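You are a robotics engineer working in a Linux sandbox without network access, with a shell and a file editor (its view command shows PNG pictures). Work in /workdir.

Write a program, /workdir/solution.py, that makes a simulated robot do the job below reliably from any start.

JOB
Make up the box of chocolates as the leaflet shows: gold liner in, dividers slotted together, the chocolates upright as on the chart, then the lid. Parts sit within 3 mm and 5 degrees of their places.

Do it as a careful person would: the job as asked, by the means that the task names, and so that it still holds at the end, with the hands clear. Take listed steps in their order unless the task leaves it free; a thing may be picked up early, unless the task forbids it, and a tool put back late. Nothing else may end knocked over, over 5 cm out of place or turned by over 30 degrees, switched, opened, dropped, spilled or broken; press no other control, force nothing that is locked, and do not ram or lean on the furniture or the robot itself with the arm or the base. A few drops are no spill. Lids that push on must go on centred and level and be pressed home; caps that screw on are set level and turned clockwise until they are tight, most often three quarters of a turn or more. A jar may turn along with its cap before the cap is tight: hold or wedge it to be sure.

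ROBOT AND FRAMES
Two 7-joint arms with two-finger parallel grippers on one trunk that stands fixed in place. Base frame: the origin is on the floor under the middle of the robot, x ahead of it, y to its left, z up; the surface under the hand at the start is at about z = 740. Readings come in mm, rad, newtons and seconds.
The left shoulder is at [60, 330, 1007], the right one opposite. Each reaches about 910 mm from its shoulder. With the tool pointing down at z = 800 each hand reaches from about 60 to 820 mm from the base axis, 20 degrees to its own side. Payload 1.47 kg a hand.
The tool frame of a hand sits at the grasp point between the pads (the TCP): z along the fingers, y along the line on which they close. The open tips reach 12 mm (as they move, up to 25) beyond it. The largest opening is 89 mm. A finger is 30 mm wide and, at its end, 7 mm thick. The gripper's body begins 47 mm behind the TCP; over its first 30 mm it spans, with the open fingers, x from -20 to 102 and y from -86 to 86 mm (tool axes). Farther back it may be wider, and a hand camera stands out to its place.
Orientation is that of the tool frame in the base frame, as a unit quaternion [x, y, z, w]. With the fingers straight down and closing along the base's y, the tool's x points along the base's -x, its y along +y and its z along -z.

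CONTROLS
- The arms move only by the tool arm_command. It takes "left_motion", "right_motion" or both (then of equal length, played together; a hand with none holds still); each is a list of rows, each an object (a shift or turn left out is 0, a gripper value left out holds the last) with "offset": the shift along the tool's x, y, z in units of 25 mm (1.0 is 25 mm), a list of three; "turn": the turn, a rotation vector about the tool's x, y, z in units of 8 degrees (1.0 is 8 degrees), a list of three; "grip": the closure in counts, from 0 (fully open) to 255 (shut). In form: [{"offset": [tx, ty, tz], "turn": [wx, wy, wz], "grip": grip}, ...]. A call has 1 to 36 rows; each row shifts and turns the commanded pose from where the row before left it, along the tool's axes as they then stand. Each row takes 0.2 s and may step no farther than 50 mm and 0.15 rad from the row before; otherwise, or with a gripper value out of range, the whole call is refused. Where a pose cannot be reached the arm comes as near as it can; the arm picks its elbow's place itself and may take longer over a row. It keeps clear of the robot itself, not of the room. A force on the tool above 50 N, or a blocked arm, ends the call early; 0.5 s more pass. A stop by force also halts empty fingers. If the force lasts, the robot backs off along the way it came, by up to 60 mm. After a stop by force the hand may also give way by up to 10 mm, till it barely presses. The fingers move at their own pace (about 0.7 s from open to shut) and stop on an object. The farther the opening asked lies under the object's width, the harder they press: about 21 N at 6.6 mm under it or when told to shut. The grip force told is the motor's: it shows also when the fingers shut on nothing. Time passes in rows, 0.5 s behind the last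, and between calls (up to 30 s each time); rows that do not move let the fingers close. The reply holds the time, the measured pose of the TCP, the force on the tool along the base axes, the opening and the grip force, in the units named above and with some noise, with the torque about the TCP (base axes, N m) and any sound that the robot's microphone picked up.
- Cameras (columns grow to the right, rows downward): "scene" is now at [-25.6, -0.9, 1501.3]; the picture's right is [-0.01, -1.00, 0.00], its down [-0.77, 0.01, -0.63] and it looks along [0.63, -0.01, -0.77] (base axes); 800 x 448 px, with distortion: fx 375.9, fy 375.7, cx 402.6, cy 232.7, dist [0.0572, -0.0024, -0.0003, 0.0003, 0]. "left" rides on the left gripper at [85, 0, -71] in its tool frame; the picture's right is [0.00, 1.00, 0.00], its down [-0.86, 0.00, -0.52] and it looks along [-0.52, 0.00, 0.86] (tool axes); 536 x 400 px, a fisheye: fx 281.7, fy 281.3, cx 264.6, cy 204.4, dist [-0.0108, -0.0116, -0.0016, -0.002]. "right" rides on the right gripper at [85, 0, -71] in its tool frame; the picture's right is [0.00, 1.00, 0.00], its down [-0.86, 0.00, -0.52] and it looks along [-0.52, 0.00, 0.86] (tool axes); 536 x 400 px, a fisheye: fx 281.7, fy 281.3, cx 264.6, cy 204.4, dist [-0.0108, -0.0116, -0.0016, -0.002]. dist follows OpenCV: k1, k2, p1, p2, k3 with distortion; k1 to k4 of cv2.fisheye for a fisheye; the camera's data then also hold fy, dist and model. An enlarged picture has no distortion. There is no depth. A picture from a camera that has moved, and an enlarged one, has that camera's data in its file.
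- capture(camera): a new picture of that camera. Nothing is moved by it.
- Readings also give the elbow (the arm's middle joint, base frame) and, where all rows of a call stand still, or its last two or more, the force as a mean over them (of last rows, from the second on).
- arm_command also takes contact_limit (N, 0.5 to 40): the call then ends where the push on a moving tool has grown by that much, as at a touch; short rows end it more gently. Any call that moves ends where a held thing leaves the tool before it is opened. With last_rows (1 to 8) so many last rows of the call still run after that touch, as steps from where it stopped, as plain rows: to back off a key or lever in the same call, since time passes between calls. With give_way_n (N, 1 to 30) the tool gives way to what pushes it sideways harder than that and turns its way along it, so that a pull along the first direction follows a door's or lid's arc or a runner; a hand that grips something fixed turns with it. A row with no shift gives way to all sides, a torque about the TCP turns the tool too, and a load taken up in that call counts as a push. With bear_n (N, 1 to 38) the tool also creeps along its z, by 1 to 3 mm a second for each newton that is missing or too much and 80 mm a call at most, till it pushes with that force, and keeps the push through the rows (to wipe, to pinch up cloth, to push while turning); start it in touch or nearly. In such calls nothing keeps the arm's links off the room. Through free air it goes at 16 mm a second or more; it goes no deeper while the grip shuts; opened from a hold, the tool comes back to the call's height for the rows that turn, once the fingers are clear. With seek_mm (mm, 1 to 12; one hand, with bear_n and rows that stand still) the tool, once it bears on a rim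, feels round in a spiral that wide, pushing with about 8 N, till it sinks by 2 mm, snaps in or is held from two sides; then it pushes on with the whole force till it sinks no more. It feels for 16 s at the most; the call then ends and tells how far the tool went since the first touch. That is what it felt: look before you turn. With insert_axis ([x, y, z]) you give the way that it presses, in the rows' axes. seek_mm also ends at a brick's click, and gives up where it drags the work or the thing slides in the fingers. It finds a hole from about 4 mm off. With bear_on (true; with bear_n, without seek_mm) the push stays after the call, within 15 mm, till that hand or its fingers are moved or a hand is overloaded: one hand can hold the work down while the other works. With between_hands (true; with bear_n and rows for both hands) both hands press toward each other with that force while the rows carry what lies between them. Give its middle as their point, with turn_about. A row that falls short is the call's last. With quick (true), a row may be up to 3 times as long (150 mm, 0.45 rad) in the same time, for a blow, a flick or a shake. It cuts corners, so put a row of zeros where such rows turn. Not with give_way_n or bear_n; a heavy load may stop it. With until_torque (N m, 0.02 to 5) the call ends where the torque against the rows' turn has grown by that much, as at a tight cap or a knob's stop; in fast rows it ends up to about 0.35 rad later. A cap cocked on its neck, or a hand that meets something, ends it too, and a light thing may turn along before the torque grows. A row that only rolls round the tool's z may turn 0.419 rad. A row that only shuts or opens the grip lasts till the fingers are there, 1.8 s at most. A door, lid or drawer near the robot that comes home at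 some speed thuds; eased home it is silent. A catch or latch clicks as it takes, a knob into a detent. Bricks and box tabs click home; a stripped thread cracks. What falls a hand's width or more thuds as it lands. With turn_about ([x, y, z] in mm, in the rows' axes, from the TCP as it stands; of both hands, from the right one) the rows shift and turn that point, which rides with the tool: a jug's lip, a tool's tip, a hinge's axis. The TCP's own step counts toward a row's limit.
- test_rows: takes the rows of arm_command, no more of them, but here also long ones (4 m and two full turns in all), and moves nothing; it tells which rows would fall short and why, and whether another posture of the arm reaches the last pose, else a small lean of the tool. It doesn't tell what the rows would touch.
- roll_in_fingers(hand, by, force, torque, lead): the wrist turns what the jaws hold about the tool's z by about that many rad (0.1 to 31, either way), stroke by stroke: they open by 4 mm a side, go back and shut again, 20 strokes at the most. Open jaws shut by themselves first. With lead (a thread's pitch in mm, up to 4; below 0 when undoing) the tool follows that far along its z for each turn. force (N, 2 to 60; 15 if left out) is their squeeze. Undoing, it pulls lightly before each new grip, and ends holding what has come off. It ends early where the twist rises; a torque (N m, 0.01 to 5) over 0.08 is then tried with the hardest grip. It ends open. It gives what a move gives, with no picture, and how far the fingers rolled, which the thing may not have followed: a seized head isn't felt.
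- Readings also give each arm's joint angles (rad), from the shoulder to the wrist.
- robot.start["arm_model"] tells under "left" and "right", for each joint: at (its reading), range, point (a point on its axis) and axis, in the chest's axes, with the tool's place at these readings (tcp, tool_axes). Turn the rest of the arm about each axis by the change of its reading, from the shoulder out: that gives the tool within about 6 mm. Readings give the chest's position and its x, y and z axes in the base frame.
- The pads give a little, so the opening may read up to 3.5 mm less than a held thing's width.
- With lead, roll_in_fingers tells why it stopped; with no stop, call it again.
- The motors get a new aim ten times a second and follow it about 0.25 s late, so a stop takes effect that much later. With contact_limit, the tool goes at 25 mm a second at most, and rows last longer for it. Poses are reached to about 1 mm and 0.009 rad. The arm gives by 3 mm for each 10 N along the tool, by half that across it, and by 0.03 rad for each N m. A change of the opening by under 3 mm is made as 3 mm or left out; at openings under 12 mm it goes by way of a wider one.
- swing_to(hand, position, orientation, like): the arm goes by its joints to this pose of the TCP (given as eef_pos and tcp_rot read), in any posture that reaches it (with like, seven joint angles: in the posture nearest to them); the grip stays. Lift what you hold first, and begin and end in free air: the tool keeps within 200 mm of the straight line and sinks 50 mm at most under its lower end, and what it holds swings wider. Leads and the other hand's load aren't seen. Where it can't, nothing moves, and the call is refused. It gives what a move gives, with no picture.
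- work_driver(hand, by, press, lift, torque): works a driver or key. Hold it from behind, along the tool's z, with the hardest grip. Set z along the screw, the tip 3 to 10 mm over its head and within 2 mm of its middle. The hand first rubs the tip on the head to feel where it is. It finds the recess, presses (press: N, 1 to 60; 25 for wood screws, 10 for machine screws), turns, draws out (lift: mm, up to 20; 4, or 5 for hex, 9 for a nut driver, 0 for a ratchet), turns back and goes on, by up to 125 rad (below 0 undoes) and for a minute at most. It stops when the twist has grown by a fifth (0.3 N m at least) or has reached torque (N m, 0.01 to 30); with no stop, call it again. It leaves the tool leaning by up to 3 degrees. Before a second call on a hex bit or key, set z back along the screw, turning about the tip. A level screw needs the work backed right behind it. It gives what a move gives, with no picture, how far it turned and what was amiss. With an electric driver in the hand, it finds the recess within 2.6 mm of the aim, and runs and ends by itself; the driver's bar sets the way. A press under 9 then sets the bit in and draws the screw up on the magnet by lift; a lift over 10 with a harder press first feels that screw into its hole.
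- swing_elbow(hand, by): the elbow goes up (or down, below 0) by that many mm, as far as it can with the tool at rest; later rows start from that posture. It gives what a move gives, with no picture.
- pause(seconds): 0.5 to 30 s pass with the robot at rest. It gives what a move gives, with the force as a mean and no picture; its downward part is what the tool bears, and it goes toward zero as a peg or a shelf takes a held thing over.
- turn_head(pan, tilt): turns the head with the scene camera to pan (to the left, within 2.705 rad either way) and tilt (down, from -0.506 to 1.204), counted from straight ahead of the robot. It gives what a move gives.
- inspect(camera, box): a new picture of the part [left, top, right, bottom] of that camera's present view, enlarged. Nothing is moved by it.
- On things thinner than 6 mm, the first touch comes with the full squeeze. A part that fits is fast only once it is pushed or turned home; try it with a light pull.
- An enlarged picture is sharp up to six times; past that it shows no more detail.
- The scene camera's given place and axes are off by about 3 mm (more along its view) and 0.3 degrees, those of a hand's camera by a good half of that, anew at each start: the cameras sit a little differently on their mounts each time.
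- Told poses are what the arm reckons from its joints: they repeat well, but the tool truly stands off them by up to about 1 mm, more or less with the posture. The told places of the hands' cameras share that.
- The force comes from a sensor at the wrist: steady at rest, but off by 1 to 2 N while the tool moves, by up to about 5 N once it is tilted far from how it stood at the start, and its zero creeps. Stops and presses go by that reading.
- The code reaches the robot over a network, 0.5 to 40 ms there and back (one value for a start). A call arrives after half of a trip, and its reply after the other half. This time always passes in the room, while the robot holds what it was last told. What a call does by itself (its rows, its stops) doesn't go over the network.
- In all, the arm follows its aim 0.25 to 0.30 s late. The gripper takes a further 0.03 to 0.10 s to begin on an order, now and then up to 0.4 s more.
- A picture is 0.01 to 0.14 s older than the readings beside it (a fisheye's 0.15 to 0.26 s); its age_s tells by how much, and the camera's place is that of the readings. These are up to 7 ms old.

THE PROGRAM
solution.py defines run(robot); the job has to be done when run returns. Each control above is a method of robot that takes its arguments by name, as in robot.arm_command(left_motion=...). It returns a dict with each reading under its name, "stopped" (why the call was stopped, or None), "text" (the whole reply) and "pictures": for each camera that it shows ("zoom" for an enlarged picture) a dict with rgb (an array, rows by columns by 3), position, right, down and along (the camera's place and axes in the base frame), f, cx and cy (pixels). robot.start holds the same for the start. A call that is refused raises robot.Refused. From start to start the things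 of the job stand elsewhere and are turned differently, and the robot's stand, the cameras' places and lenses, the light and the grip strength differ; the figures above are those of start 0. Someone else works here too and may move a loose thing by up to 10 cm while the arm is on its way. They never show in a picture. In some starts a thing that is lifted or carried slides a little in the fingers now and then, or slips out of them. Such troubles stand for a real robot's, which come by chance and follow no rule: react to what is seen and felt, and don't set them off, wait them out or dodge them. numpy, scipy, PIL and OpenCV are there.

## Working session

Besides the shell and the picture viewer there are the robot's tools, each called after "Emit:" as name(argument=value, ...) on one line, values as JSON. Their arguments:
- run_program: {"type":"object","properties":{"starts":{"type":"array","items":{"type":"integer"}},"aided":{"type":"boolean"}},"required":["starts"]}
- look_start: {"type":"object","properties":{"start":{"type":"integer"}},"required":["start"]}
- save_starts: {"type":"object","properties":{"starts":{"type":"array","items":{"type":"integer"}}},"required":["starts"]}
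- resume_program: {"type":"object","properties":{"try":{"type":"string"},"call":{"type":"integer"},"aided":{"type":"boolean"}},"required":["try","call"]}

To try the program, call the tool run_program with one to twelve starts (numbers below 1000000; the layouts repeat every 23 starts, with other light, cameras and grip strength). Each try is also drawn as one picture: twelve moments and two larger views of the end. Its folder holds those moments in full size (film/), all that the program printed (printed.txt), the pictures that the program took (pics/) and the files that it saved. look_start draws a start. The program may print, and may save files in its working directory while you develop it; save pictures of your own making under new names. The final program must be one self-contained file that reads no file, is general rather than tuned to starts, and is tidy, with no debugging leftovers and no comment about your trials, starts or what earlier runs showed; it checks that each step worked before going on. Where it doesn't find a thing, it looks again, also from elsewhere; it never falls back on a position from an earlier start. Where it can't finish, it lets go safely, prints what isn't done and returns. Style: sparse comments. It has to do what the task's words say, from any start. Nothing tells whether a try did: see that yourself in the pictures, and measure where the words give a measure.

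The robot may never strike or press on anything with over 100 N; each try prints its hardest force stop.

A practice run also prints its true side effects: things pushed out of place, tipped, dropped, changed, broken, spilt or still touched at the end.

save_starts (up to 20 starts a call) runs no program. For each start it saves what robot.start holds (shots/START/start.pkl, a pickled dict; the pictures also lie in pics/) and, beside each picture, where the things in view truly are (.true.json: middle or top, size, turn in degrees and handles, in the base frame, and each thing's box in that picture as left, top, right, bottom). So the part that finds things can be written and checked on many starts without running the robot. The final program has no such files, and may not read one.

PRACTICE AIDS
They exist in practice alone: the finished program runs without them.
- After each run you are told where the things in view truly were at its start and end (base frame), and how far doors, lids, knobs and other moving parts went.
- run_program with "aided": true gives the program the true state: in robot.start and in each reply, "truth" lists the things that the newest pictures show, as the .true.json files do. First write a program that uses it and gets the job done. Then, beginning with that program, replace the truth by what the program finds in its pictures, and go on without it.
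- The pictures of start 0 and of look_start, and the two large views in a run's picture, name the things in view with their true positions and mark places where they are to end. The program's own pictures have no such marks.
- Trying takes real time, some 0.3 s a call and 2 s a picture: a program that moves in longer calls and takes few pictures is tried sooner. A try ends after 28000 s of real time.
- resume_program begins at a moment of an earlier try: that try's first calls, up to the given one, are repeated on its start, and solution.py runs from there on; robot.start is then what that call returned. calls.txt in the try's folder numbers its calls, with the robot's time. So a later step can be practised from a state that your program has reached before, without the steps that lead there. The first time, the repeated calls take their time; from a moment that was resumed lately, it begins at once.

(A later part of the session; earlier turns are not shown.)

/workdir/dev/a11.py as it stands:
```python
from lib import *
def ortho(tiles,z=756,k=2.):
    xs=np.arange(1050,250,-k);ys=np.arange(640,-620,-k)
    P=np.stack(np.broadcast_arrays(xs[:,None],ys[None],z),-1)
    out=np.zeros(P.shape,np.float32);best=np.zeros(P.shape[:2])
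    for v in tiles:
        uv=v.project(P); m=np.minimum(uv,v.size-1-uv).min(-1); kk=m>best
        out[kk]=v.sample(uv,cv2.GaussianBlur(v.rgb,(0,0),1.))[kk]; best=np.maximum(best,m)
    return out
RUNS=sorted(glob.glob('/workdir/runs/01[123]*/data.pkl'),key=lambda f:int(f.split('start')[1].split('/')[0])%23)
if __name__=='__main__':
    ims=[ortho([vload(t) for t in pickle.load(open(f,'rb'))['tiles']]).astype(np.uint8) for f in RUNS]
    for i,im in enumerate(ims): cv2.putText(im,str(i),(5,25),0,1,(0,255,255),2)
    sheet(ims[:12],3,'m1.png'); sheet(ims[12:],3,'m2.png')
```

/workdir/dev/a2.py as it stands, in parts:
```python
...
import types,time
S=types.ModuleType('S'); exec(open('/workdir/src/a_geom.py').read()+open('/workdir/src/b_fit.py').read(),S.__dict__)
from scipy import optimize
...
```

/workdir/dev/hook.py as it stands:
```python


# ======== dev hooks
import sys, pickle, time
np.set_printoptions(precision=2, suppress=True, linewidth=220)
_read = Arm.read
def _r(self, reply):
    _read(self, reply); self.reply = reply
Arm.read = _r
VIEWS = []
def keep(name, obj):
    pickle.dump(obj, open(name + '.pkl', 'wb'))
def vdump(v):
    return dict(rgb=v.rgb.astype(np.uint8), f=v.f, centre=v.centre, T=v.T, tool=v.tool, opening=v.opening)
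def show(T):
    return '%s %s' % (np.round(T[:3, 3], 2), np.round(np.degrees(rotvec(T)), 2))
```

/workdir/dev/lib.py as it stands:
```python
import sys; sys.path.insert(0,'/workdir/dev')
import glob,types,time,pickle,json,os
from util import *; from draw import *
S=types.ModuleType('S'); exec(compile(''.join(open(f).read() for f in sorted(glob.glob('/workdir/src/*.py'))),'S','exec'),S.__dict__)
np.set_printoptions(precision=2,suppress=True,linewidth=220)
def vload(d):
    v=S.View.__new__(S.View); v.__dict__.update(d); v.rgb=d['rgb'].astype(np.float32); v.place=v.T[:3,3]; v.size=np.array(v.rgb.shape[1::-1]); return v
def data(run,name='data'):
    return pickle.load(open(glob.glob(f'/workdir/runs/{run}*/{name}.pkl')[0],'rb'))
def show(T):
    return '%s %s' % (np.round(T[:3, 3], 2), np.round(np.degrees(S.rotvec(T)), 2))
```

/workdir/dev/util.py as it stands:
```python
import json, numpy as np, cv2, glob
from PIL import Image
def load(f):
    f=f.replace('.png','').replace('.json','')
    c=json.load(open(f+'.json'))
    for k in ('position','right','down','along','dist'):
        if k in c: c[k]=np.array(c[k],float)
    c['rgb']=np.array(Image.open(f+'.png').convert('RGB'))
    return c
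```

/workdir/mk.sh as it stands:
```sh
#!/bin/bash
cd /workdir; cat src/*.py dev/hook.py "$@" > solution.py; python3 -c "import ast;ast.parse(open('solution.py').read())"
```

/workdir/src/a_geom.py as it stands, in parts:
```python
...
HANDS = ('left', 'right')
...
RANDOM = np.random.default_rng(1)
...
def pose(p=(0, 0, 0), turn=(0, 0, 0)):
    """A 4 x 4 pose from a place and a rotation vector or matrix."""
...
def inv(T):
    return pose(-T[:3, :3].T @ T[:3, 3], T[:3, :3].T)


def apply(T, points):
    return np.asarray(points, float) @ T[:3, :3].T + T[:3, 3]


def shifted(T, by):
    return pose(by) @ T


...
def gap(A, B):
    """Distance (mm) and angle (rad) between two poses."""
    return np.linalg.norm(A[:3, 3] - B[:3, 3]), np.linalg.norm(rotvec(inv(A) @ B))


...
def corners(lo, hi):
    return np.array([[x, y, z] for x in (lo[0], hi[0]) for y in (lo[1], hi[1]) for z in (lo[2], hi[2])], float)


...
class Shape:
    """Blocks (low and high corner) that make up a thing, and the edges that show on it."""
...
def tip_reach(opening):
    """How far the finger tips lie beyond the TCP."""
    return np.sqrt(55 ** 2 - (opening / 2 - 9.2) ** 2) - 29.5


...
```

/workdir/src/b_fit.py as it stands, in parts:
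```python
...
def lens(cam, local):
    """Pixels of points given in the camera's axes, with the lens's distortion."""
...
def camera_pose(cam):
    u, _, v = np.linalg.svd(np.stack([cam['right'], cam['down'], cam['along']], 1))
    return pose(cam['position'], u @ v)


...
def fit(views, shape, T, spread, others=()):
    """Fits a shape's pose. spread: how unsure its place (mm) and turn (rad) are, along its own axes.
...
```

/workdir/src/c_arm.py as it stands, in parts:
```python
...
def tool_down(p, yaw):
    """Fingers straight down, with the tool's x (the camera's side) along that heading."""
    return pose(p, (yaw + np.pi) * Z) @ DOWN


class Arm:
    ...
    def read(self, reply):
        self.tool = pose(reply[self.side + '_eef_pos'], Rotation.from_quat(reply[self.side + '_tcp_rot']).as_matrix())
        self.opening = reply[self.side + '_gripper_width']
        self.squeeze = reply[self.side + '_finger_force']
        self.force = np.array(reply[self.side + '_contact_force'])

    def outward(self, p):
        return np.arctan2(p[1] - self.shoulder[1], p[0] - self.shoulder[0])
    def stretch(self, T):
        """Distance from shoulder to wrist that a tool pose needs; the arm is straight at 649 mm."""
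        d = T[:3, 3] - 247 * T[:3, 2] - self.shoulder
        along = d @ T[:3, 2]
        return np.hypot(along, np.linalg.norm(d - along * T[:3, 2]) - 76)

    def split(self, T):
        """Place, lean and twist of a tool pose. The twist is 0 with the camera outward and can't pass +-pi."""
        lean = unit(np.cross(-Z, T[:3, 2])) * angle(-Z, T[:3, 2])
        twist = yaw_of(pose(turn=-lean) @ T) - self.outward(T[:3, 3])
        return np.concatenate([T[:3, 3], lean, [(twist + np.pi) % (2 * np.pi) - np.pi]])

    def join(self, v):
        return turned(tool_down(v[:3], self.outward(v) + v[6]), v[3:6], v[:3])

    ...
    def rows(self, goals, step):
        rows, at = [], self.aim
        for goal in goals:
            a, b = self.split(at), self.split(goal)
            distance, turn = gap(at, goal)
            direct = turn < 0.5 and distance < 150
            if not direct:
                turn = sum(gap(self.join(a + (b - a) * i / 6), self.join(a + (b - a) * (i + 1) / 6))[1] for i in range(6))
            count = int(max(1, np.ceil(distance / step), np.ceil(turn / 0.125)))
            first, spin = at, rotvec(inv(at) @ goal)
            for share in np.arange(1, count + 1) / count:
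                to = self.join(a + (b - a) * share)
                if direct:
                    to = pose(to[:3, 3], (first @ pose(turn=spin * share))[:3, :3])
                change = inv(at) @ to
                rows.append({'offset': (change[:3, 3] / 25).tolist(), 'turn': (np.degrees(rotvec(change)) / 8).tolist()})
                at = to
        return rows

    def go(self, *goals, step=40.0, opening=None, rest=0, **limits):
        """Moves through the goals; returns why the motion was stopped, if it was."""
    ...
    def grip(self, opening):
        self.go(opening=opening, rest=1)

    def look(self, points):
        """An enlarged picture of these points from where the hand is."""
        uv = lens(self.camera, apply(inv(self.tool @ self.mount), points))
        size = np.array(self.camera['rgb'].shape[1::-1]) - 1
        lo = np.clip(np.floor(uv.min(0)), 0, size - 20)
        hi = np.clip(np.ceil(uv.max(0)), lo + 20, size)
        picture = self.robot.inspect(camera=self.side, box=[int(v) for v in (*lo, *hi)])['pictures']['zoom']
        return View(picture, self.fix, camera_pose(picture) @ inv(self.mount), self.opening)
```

View /workdir/dev/m1.png

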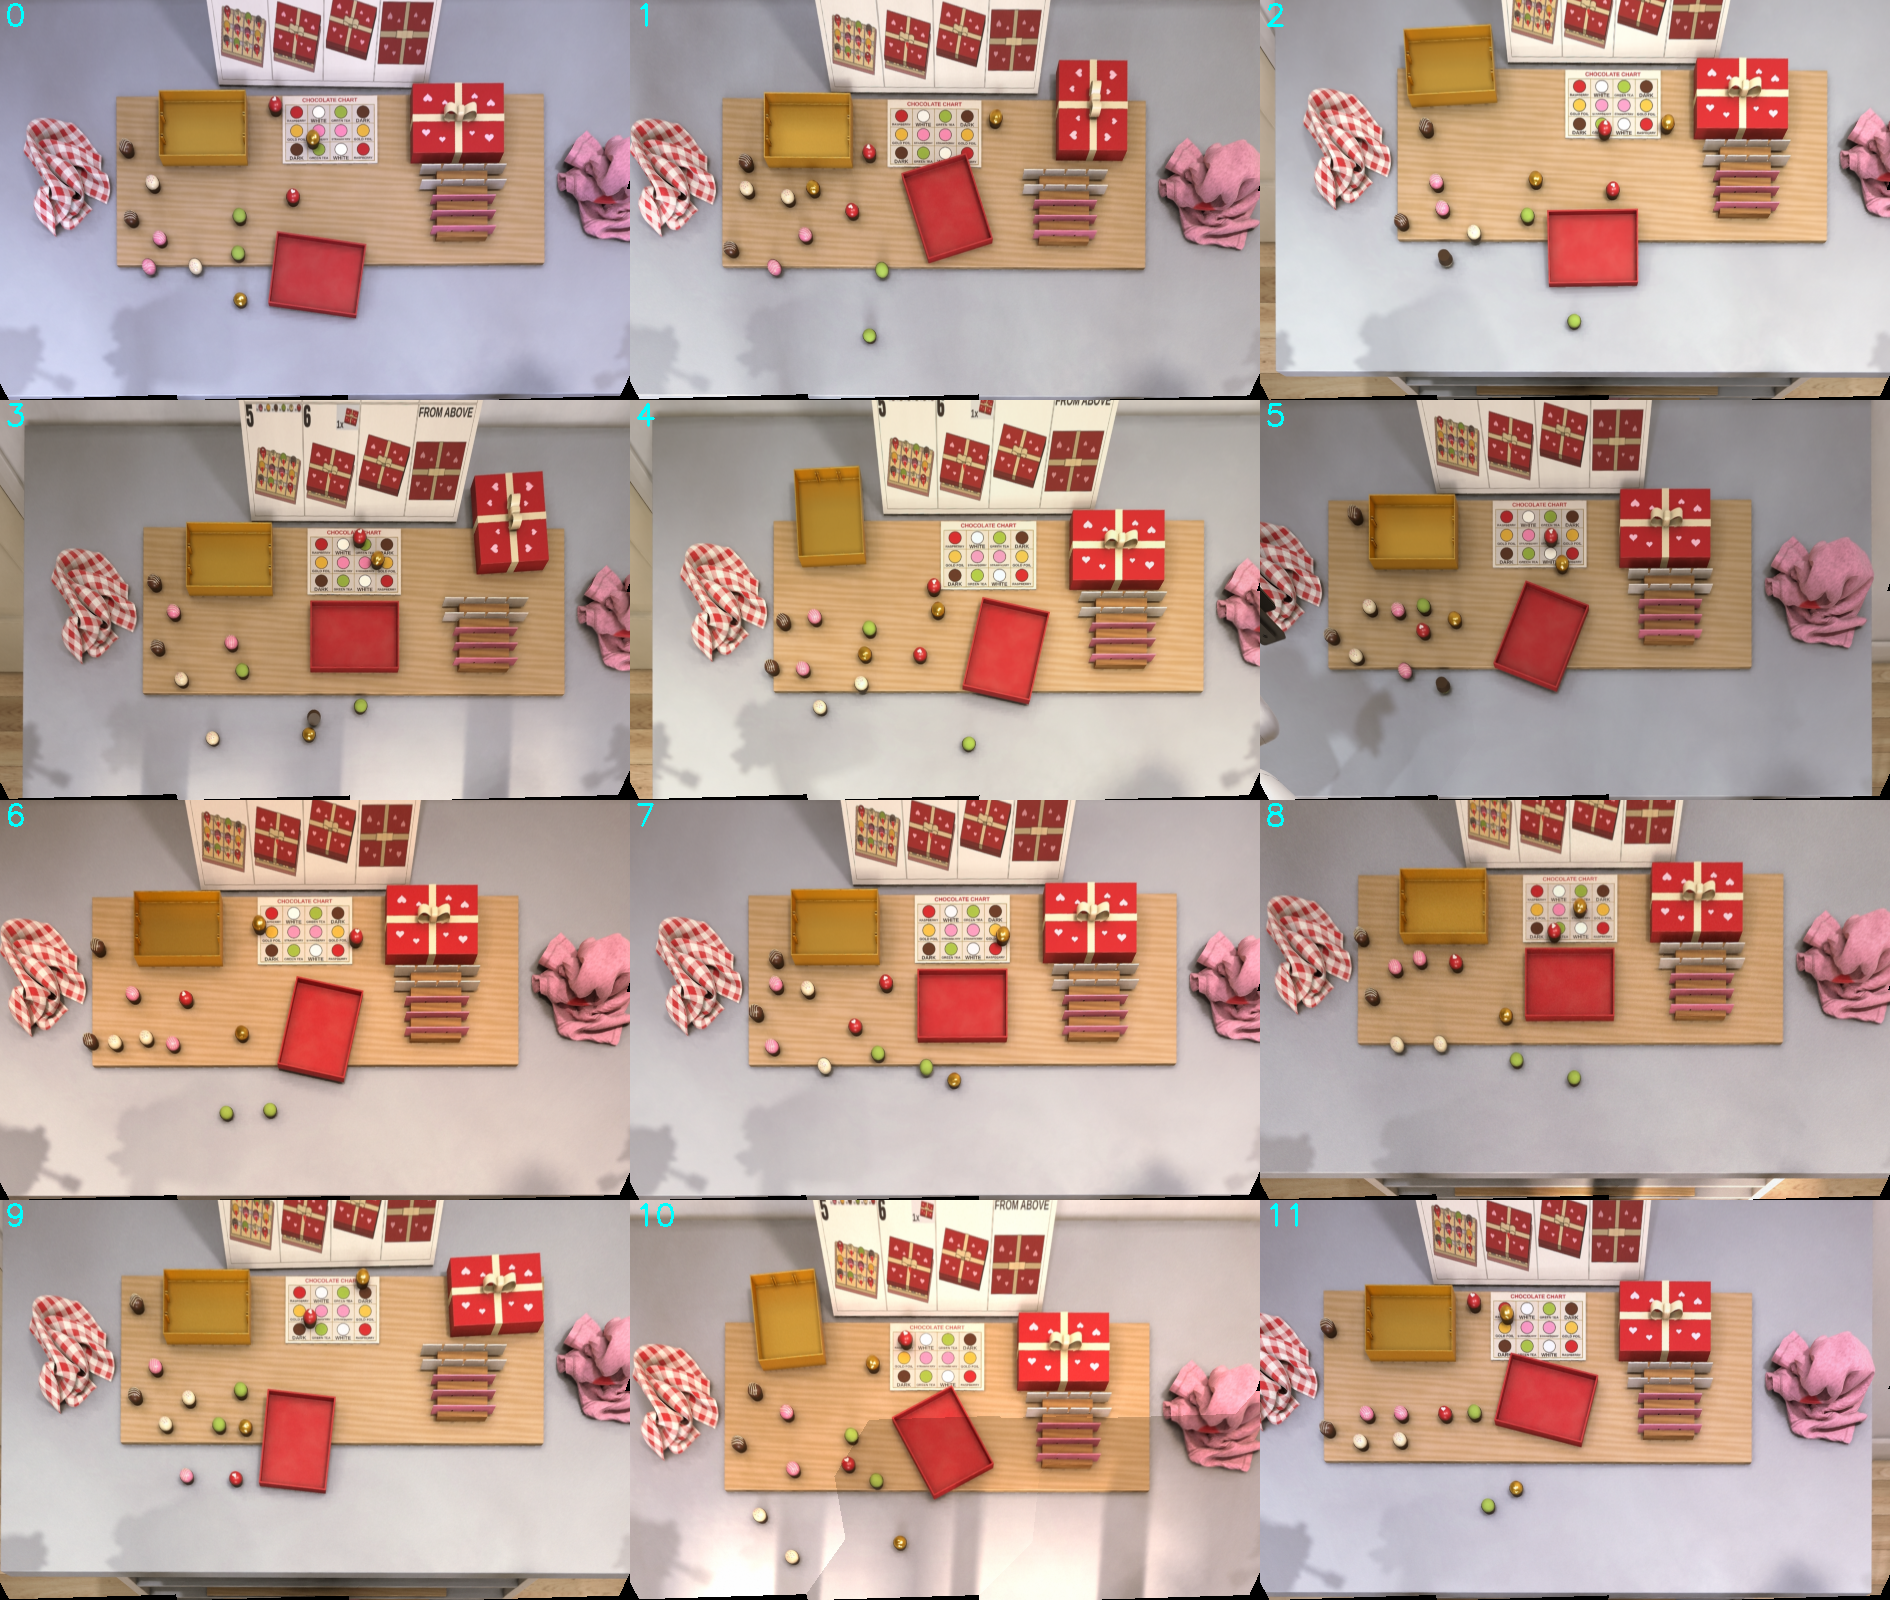

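View /workdir/dev/m2.png

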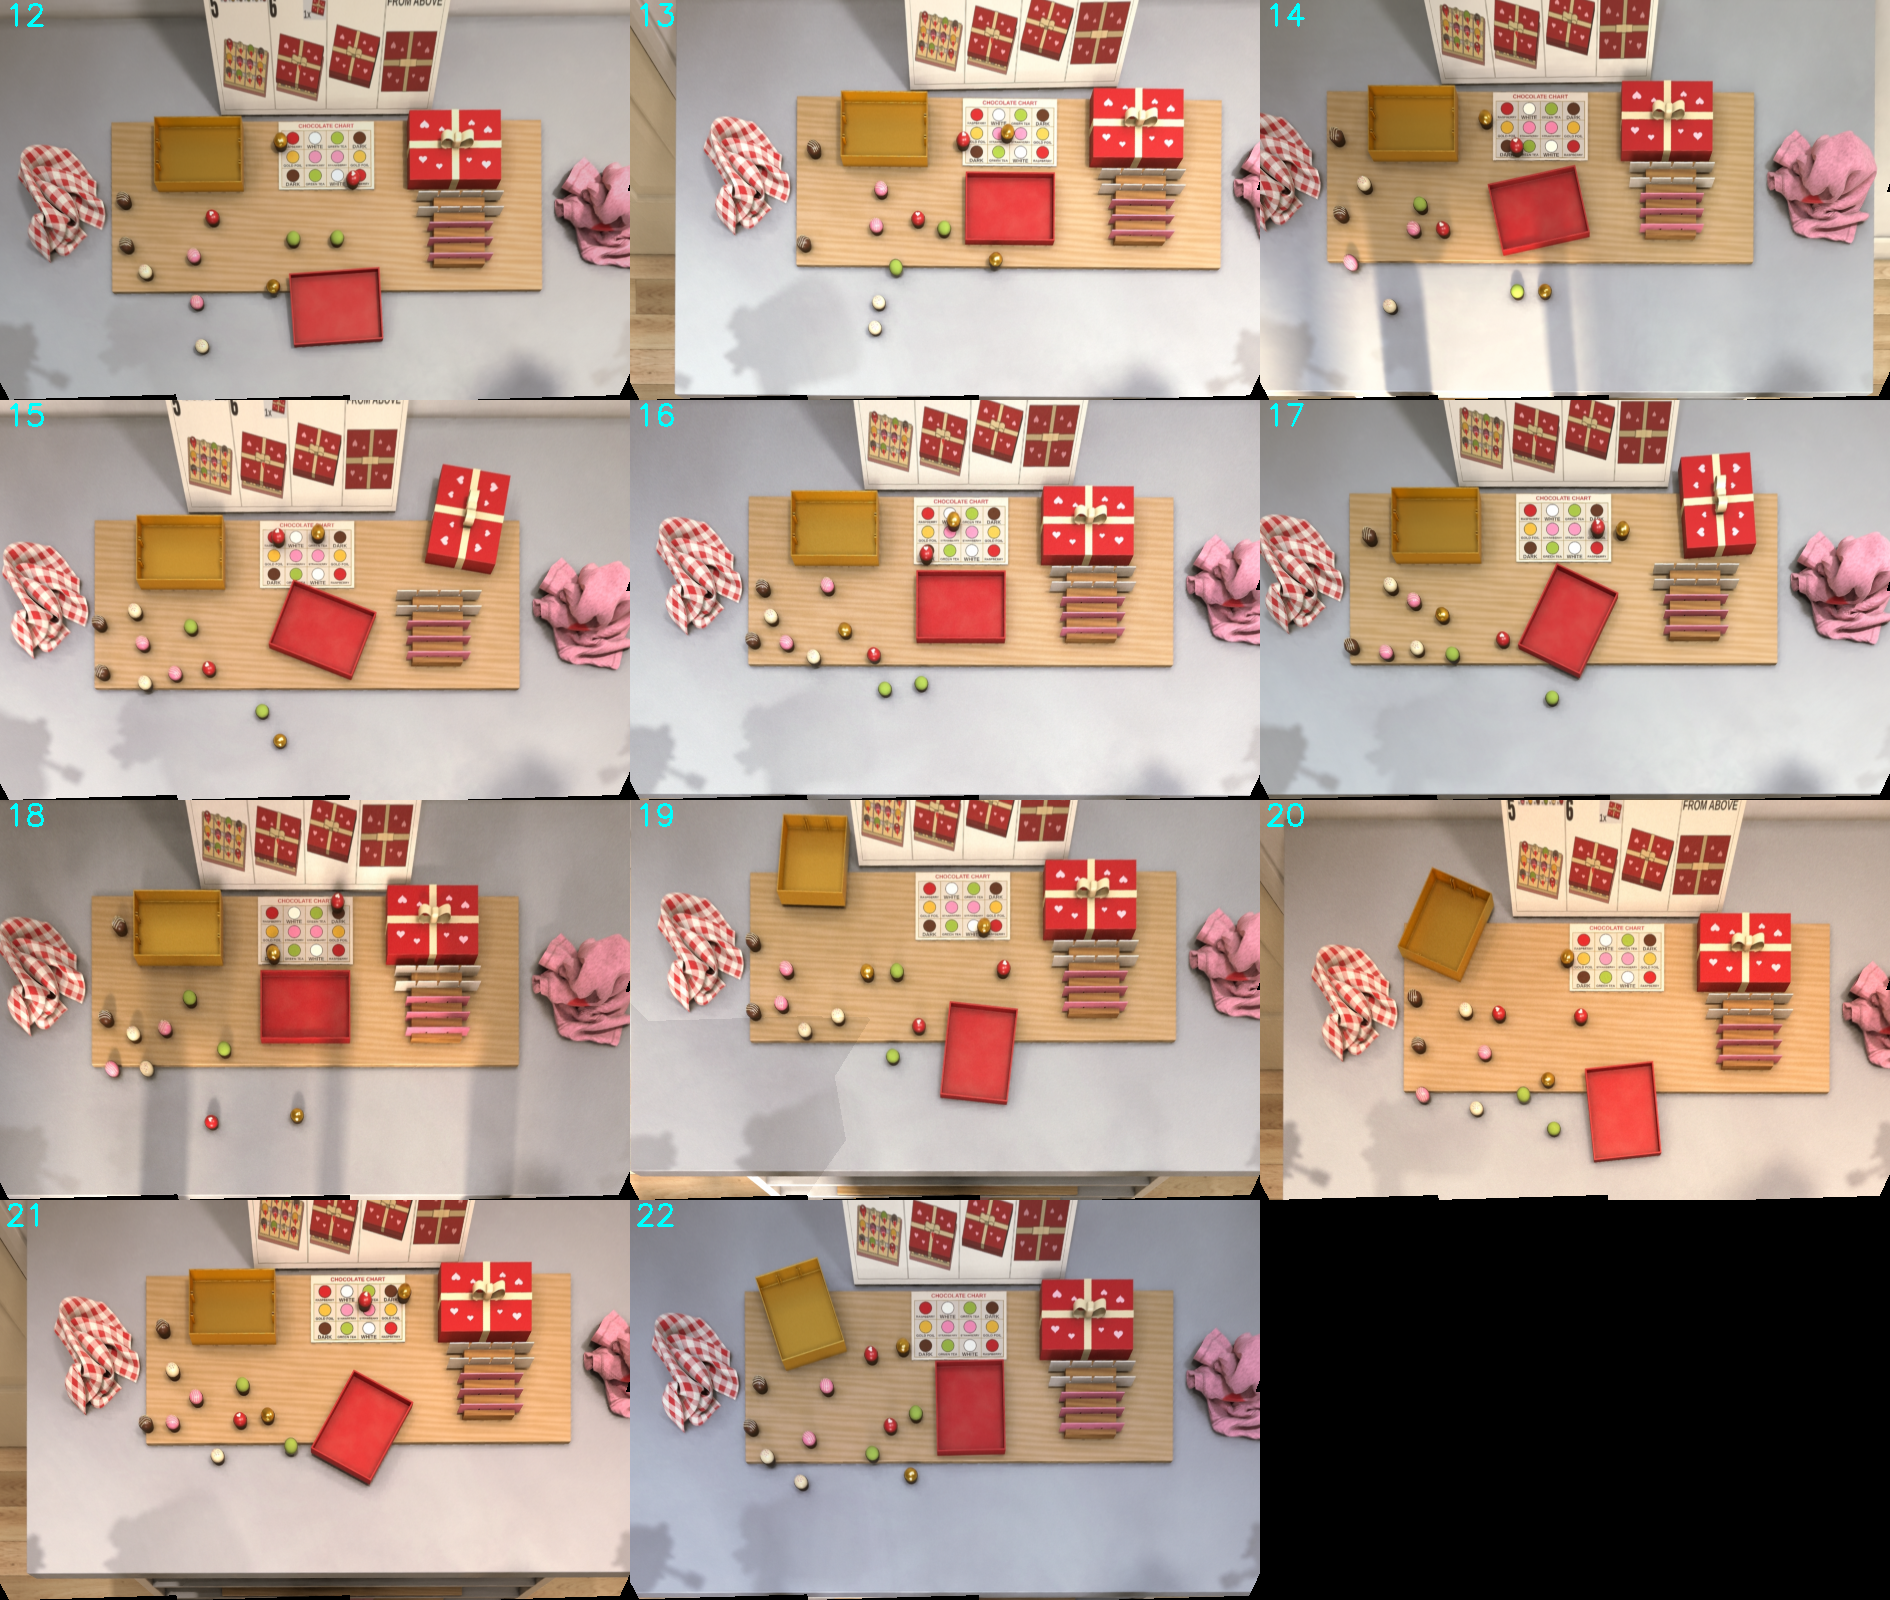

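```bash
cd /workdir; for f in runs/01[23]*/log.txt; do echo $f $(cat $f | tr '\n' '|' | cut -c1-330); done | sed 's/runs.01._//' | awk 'NR<=8 || /joint|stop|short/' ; python3 - <<'E'
import pickle
for s in range(23):
    st=pickle.load(open(f'/workdir/shots/{s}/start.pkl','rb'))
    print(s, st['left_eef_pos'], st['left_joint angles'][6], st['right_eef_pos'], st['right_joint angles'][6], st['left_tcp_rot'][:2])
E
sed -n 1,12p runs/012_start28/calls.txt | cut -c1-300
```

```text
start27/log.txt None [299.3 520. 999.6] [ 97.38 -151.38 0.18] [0.049, -0.721, -0.565, 2.463, -0.37, 1.335, -2.304] [-99.0, 366.0, 1255.9]|None [ 299.4 -520.3 1000.4] [ 97.25 151.46 0. ] [0.417, -0.932, -0.784, 2.433, -0.604, 1.487, -2.063] [-120.0, -449.9, 1212.1]|
start28/log.txt None [ 369.1 390.3 1057.6] [105.03 146.04 0. ] [2.253, -1.845, -0.368, 2.072, -1.066, 2.731, -3.06] [261.1, 546.8, 975.2]|None [ 300.4 -518.9 1000.6] [ 97.32 151.29 0. ] [-0.122, -0.665, -0.435, 2.47, -0.274, 1.297, -2.396] [-85.1, -334.0, 1267.1]|
start29/log.txt None [299.8 519.7 999.6] [ 97.04 -151.6 0.18] [0.672, -1.159, -0.866, 2.402, -0.775, 1.676, -1.871] [-115.1, 520.0, 1154.9]|None [ 299. -520.4 1000.2] [ -97.11 -151.42 -0.18] [-0.169, -0.649, -0.405, 2.468, -0.248, 1.293, -2.428] [-79.9, -327.2, 1270.1]|
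start30/log.txt None [300.9 519.7 999.9] [ 97.45 -151.2 -0. ] [0.565, -1.045, -0.84, 2.414, -0.7, 1.583, -1.951] [-118.0, 488.9, 1184.1]|None [ 299. -519.7 1000.7] [ 97.32 151.29 -0.18] [0.117, -0.754, -0.607, 2.457, -0.414, 1.358, -2.258] [-104.1, -380.1, 1250.1]|
start31/log.txt None [299.1 520.7 999.9] [ 97.17 -151.52 0.18] [0.442, -0.951, -0.798, 2.429, -0.621, 1.503, -2.046] [-120.0, 456.9, 1207.3]|None [ 300.1 -520. 1000.8] [ 97.11 151.42 0. ] [-0.091, -0.674, -0.461, 2.466, -0.291, 1.304, -2.384] [-86.9, -340.0, 1265.0]|
start32/log.txt None [299.7 519.9 999.2] [-96.98 151.5 -0.18] [0.003, -0.703, -0.534, 2.466, -0.344, 1.319, -2.335] [-95.1, 357.0, 1260.0]|None [ 299.9 -520.6 998.3] [ -97.11 -151.42 -0. ] [-0.11, -0.661, -0.45, 2.471, -0.281, 1.295, -2.398] [-84.9, -337.1, 1267.0]|
start33/log.txt None [ 300. 519.9 1001.5] [-97.11 151.42 -0.18] [0.461, -0.965, -0.801, 2.426, -0.63, 1.515, -2.032] [-121.0, 462.0, 1203.8]|None [ 299.4 -520.9 999.8] [ 97.04 151.6 0. ] [-0.051, -0.682, -0.494, 2.464, -0.314, 1.311, -2.367] [-90.0, -346.9, 1262.9]|
start34/log.txt None [ 299.4 519.8 1000.4] [-97.05 151.32 0. ] [0.627, -1.119, -0.852, 2.41, -0.749, 1.637, -1.902] [-117.8, 508.0, 1166.0]|None [ 300.6 -520.2 1001.5] [ 97.17 151.52 0.36] [-0.279, -0.623, -0.316, 2.468, -0.187, 1.278, -2.485] [-70.0, -310.0, 1274.0]|
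0 [411.4, 211.5, 1092.5] -2.534 [452.1, -98.5, 997.6] -2.609 [0.0, 1.0]
1 [386.2, 255.2, 1092.5] -2.581 [449.3, -108.1, 1024.8] -2.625 [0.0, 1.0]
2 [403.6, 226.5, 1062.1] -2.735 [447.2, -671.0, 1033.0] 2.361 [0.0, 1.0]
3 [449.1, 114.6, 987.9] -2.635 [430.4, -170.7, 1016.7] -2.442 [-0.002, 1.0]
4 [425.0, 186.1, 1066.1] -2.69 [421.2, -192.1, 1036.7] -2.426 [-0.003, 1.0]
5 [447.0, 344.2, 1057.1] 2.801 [456.0, -79.2, 987.5] -2.58 [0.0, 1.0]
6 [432.0, 299.7, 1006.0] -2.644 [452.3, -98.9, 1054.7] -2.615 [0.0, 1.0]
7 [417.2, 199.9, 1091.5] -2.531 [450.0, -109.5, 1019.3] -2.627 [0.0, 1.0]
8 [439.4, 330.6, 1041.5] 2.824 [500.9, -100.8, 1011.9] -2.642 [0.0, 1.0]
9 [425.4, 285.1, 1002.4] -2.901 [392.8, -553.0, 1071.5] 2.463 [0.0, 1.0]
10 [539.7, 357.9, 1012.8] 2.719 [450.8, -104.2, 1034.0] -2.618 [0.002, 1.0]
11 [371.7, 276.2, 1086.1] -2.339 [389.3, -44.3, 1077.6] -2.435 [0.0, 1.0]
12 [479.3, 236.5, 985.2] -2.529 [433.5, -162.5, 1052.4] -2.433 [-0.001, 1.0]
13 [376.4, 108.4, 1075.9] -2.463 [556.9, -299.9, 983.4] -2.541 [-0.001, 1.0]
14 [430.4, 357.0, 1047.2] -2.681 [384.6, -72.8, 1080.4] -2.464 [0.0, 1.0]
15 [439.9, 302.8, 993.8] -2.81 [383.8, -73.8, 1075.9] -2.473 [0.0, 1.0]
16 [553.1, 317.2, 1014.8] -2.704 [452.5, -96.2, 1036.3] -2.604 [0.0, 1.0]
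17 [530.4, 293.7, 1007.1] -2.724 [384.4, -75.4, 1079.4] -2.463 [0.0, 1.0]
18 [368.4, 279.6, 1091.3] -2.63 [478.8, -125.3, 1032.2] -2.688 [0.0, 1.0]
19 [445.0, 296.0, 1013.8] -2.608 [362.7, -146.6, 1086.6] -2.44 [-0.001, 1.0]
20 [476.6, 241.5, 997.8] -2.531 [440.7, -140.9, 1010.0] -2.48 [-0.001, 1.0]
21 [573.4, 251.2, 990.8] -2.58 [437.2, -150.9, 1043.7] -2.466 [-0.001, 1.0]
22 [457.2, 275.2, 1020.8] -2.697 [448.0, -114.7, 1051.1] -2.625 [0.001, 1.0]
1 0.8 s arm_command
2 0.8 s inspect
3 2.0 s arm_command
4 2.0 s inspect
5 4.8 s arm_command
6 5.5 s arm_command
7 6.3 s arm_command
8 6.3 s inspect
9 7.5 s arm_command
10 7.5 s inspect
11 11.5 s arm_command
12 12.6 s turn_head
```

```bash
cd /workdir; cat >> dev/lib.py <<'E'
def truth(layout):
    seen={}
    for f in glob.glob(f'/workdir/shots/{layout%23}/pics/*.true.json'):
        for t in json.load(open(f))['things']: seen[(t['name'],tuple(t['centre']))]=t
    return [seen[k] for k in sorted(seen)]
RUNS=sorted(glob.glob('/workdir/runs/01[123]*/data.pkl'),key=lambda f:int(f.split('start')[1].split('/')[0])%23)
E
cat > dev/a12.py <<'E'
from lib import *
from a11 import ortho
rows={}
for L,f in enumerate(RUNS):
    o=ortho([vload(t) for t in pickle.load(open(f,'rb'))['tiles']]); c=np.log(o+12)
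    at=lambda x,y,k=3:np.median(c[int((1050-x)/2)-k:int((1050-x)/2)+k+1,int((640-y)/2)-k:int((640-y)/2)+k+1].reshape(-1,3),0)
    g=np.median(c[300:350,150:480].reshape(-1,3),0)
    T=truth(L); sd=[t for t in T if t['name']=='short divider']
    if not sd: continue
    x0,y0=min(t['centre'][0] for t in sd),sd[0]['centre'][1]
    pts={'wood':(x0,y0-120),'wood2':(x0+50,y0+110),'pink':(x0+8,y0,1),'white':(x0+98,y0+20,1),'greyfar':(x0+300,y0-220),'leaf':(x0+292,y0+300,1),'rack':(x0+20,y0,1)}
    for t in T:
        if t['name'] in('red box bottom','gold liner'): pts[t['name']]=t['centre'][:2]
    for k,p in pts.items():
        v=at(*p)-g; rows.setdefault(k,[]).append([v[0]-v[1],v[1]-v[2],v.mean()])
for k,v in rows.items():
    v=np.array(v); print('%-15s'%k,len(v),'min',v.min(0),'med',np.median(v,0),'max',v.max(0))
E
cd dev; python3 a12.py
```

```text
wood            23 min [ 0.13  0.27 -0.31] med [ 0.2   0.31 -0.16] max [ 0.2   0.36 -0.05]
wood2           23 min [ 0.14  0.27 -0.26] med [ 0.19  0.31 -0.14] max [ 0.21  0.36 -0.06]
pink            23 min [ 0.32 -0.14 -0.74] med [ 0.52 -0.07 -0.54] max [0.6  0.45 0.03]
white           23 min [ 0.09  0.06 -0.71] med [ 0.16  0.19 -0.52] max [ 0.31  0.5  -0.11]
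greyfar         23 min [-0.05 -0.   -0.17] med [ 0.    0.01 -0.09] max [0.02 0.03 0.06]
leaf            23 min [ 0.   -0.01 -1.06] med [ 0.04  0.08 -0.38] max [0.09 0.14 0.12]
rack            23 min [ 0.28 -0.14 -0.59] med [ 0.34  0.44 -0.44] max [ 0.58  0.49 -0.22]
gold liner      23 min [ 0.2   0.82 -0.78] med [ 0.25  0.89 -0.6 ] max [ 0.28  0.91 -0.38]
red box bottom  23 min [ 0.92 -0.   -0.8 ] med [ 1.09  0.02 -0.7 ] max [ 1.17  0.04 -0.52]
```

```bash
cd /workdir/dev; python3 - <<'E'
from lib import *
im=Image.open('/workdir/runs/005_start23/pics/003_scene.png').crop((300,20,520,200)).resize((1100,900),Image.BICUBIC); im.save('m1.png')
E
```

```text
(no output)
```

View /workdir/dev/m1.png

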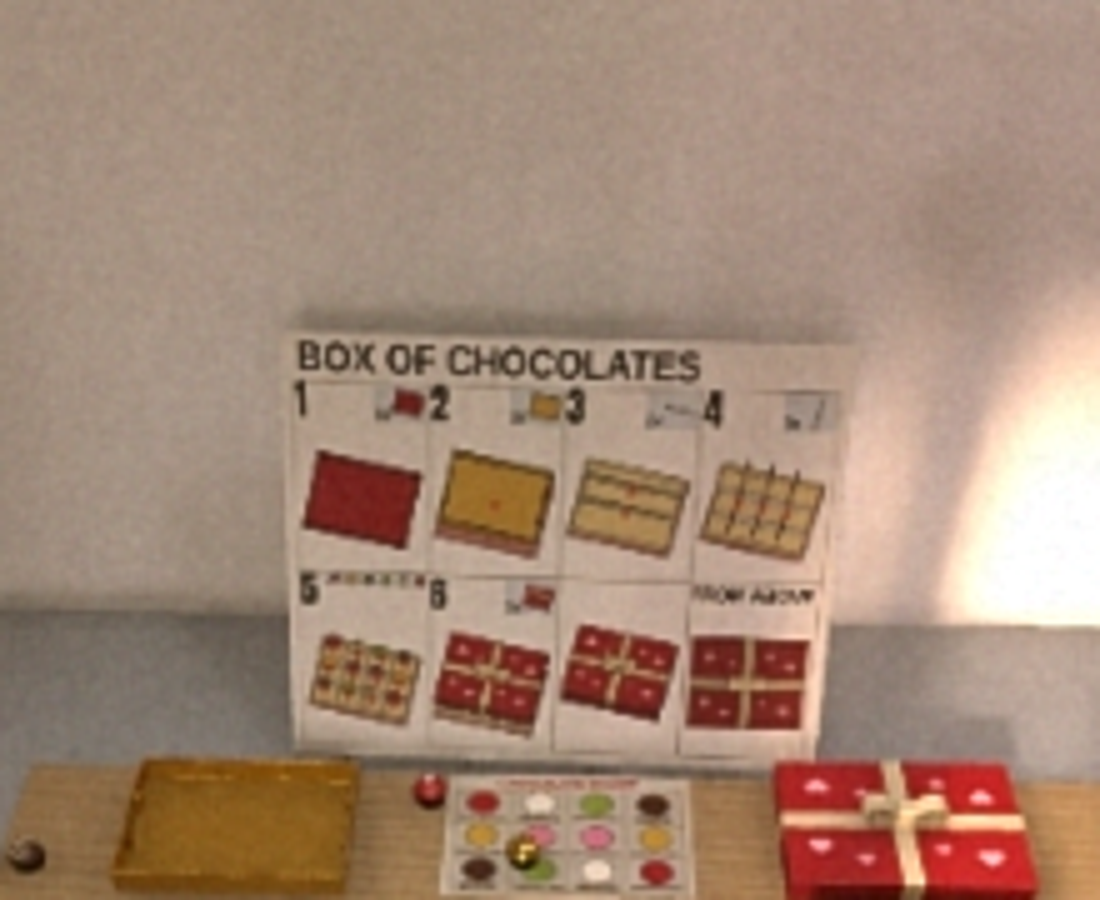

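```bash
cd /workdir/dev; python3 - <<'E'
from lib import *
from scipy import optimize
c=load('/workdir/runs/005_start23/pics/003_scene'); C=S.camera_pose(c)
uv=np.array([(284,331),(857,345),(295,752),(815,765)])/5+[300,20]-.4
def P(p):
    x,y,w,l,a=p; top=np.array([l*np.sin(a),0,l*np.cos(a)])
    L=np.array([x,y+w/2,744]);R=np.array([x,y-w/2,744]); return np.array([L+top,R+top,L,R])
r=optimize.least_squares(lambda p:(S.lens(c,S.apply(S.inv(C),P(p)))-uv).ravel(),[860,0,410,300,.4]); print(r.x,r.fun)
E
```

```text
[888.38  -5.12 419.76 300.7    0.58] [-0.47  0.71 -0.42 -0.73  0.49  0.38  0.47 -0.35]
```

```bash
cd /workdir; python3 - <<'E'
import re
s=open('src/c_arm.py').read()
s=s.replace("""        self.force = np.array(reply[self.side + '_contact_force'])
""","""        self.force = np.array(reply[self.side + '_contact_force'])
        self.wrist = self.sign * reply[self.side + '_joint angles'][6]
""")
s=s.replace("""        rows, at = [], self.aim
        for goal in goals:
            a, b = self.split(at), self.split(goal)
            distance, turn = gap(at, goal)
            direct = turn < 0.5 and distance < 150
""","""        rows, at, twist = [], self.aim, self.wrist
        for goal in goals:
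            a, b = self.split(at), self.split(goal)
            a[6] += 2 * np.pi * round((twist - a[6]) / (2 * np.pi))
            twist = b[6]
            distance, turn = gap(at, goal)
            direct = turn < 0.5 and distance < 150
""")
s=s.replace("""    def look(self, points):""","""    def calibrate(self):
        \"\"\"Finds how the camera really sits, from the outline of the finger tips.\"\"\"
        shifts = []
        for opening in (89, 30):
            self.grip(opening)
            shape = finger_tips(self.opening)
            view = self.look(apply(self.tool, corners(shape.lo + [-4, -4, 18], shape.hi + 4)))
            tool, view.tool = view.tool, None
            seen, quality = fit([view], shape, tool, [1.8, 1.8, 1.8, 3e-4, 3e-4, 3e-4])
            if quality > 0.7:
                shifts.append((tool[:3, 3] - seen[:3, 3]) @ view.T[:3, :3])
        if shifts:
            self.fix = self.fix @ pose(np.mean(shifts, 0))
        return bool(shifts)

    def look(self, points):""")
open('src/c_arm.py','w').write(s)
s=open('src/a_geom.py').read()
s+='''

def finger_tips(opening):
    """The fingers' ends with the edges that make their outline in the hand's camera."""
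    w, t = opening / 2, tip_reach(opening)
    blocks, edges = [], []
    for s in (-1, 1):
        for x0, x1, y0, y1, z in ((-14.6, 15, w, w + 2, t - 2.7), (-15, 15.8, w + 2, w + 7, t - 3.8)):
            blocks.append(((x0, min(s * y0, s * y1), t - 45), (x1, max(s * y0, s * y1), z)))
        edges += [((12, s * w, t - 2.7), (-12, s * w, t - 2.7)), ((-14.6, s * w, t - 5.7), (-14.6, s * w, t - 35)),
                  ((15.8, s * (w + 7), t - 5), (15.8, s * (w + 7), t - 16)),
                  ((15.8, s * (w + 2.8), t - 3.8), (15.8, s * (w + 6.4), t - 3.8))]
    return Shape(blocks, edges, colour=(-0.33, -0.33, -0.33), piece=5.0)
'''
open('src/a_geom.py','w').write(s)
E
cat >> dev/hook.py <<'E'
import json, glob, os
def truth():
    layout = int(os.getcwd().split('start')[-1].split('_')[0].split('/')[0]) % 23
    seen = {}
    for f in glob.glob(f'/workdir/shots/{layout}/pics/*.true.json'):
        for t in json.load(open(f))['things']: seen[(t['name'], tuple(t['centre']))] = t
    return [seen[k] for k in sorted(seen)]
def boot(robot):
    sys.stdout = open('log.txt', 'w', buffering=1)
    arms = {h: Arm(robot, h) for h in HANDS}
    for a in arms.values():
        print(a.calibrate(), a.fix[:3, 3])
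        a.go(a.join(np.array([300, 520 * a.sign, 1000, 0, 0, 0, 0])))
        print(a.reply[a.side + '_joint angles'])
        a.read(robot.swing_elbow(hand=a.side, by=200))
        print(a.reply[a.side + '_joint angles'], gap(a.tool, a.aim))
    return arms
def cube(c, s):
    return corners(np.array(c) - np.array(s) / 2, np.array(c) + np.array(s) / 2)
E
cat > dev/e9.py <<'E'
def run(robot):
    arms = boot(robot)
    out = []
    for a in arms.values():
        a.grip(42)
        for t in truth():
            if 'choc' not in t['name']: continue
            c = np.array(t['centre'])
            if (c[1] > 0) != (a.sign > 0): continue
            for pitch in np.radians([0, 15, 25, 35, 45, 55]):
                T = a.join(np.r_[c, 0, 0, 0, RANDOM.uniform(-1.4, 1.4) if pitch == 0 else 0]) @ pose(turn=pitch * Y) @ pose([0, 0, -21])
                if a.stretch(T) < 625: break
            vs = []
            for P in (shifted(T @ pose([-85, 0, 0]), 75 * Z), shifted(T, 32 * Z)):
                s = a.go(P, rest=2)
                vs.append(vdump(a.look(cube(c, [44, 44, 34]))))
            print(t['name'], c, t['tilt'], round(pitch, 2), s, gap(a.tool, P), a.reply[a.side + '_joint angles'], round(a.split(P)[6], 2))
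            out.append((t, vs))
            a.go(shifted(P, 20 * Z))
        a.go(a.join(np.array([300, 520 * a.sign, 1000, 0, 0, 0, 0])))
    keep('chocs', out)
E
./mk.sh dev/e9.py; python3 - <<'E'
import sys; sys.path.insert(0,'/workdir/dev')
from lib import *
for L in range(23): print(L,[(t['name'][:3],t['tilt'],t['centre'][2]) for t in truth(L) if t['tilt']>2],end=' ')
# sign check of pitch
T=S.tool_down([0,0,0],0)@S.pose(turn=.5*S.Y); print(T)
E
```

```text
0 [('red', 4, 753.0), ('str', 28, 755.0), ('whi', 29, 755.0)] 1 [('str', 31, 755.0)] 2 [('gol', 5, 759.0), ('red', 5, 753.0)] 3 [('ras', 131, 753.0)] 4 [] 5 [('gol', 8, 760.0), ('gre', 180, 750.0), ('str', 23, 754.0)] 6 [] 7 [] 8 [('whi', 31, 755.0)] 9 [('red', 5, 754.0)] 10 [] 11 [] 12 [('red', 4, 752.0)] 13 [] 14 [('str', 29, 755.0)] 15 [] 16 [] 17 [] 18 [('str', 22, 754.0), ('whi', 23, 754.0)] 19 [('gol', 5, 758.0), ('red', 4, 753.0)] 20 [('gol', 7, 760.0), ('gre', 24, 754.0), ('red', 3, 752.0), ('str', 23, 754.0)] 21 [('gre', 23, 754.0)] 22 [] [[ 0.88 -0.    0.48  0.  ]
 [-0.   -1.   -0.    0.  ]
 [ 0.48  0.   -0.88  0.  ]
 [ 0.    0.    0.    1.  ]]
```

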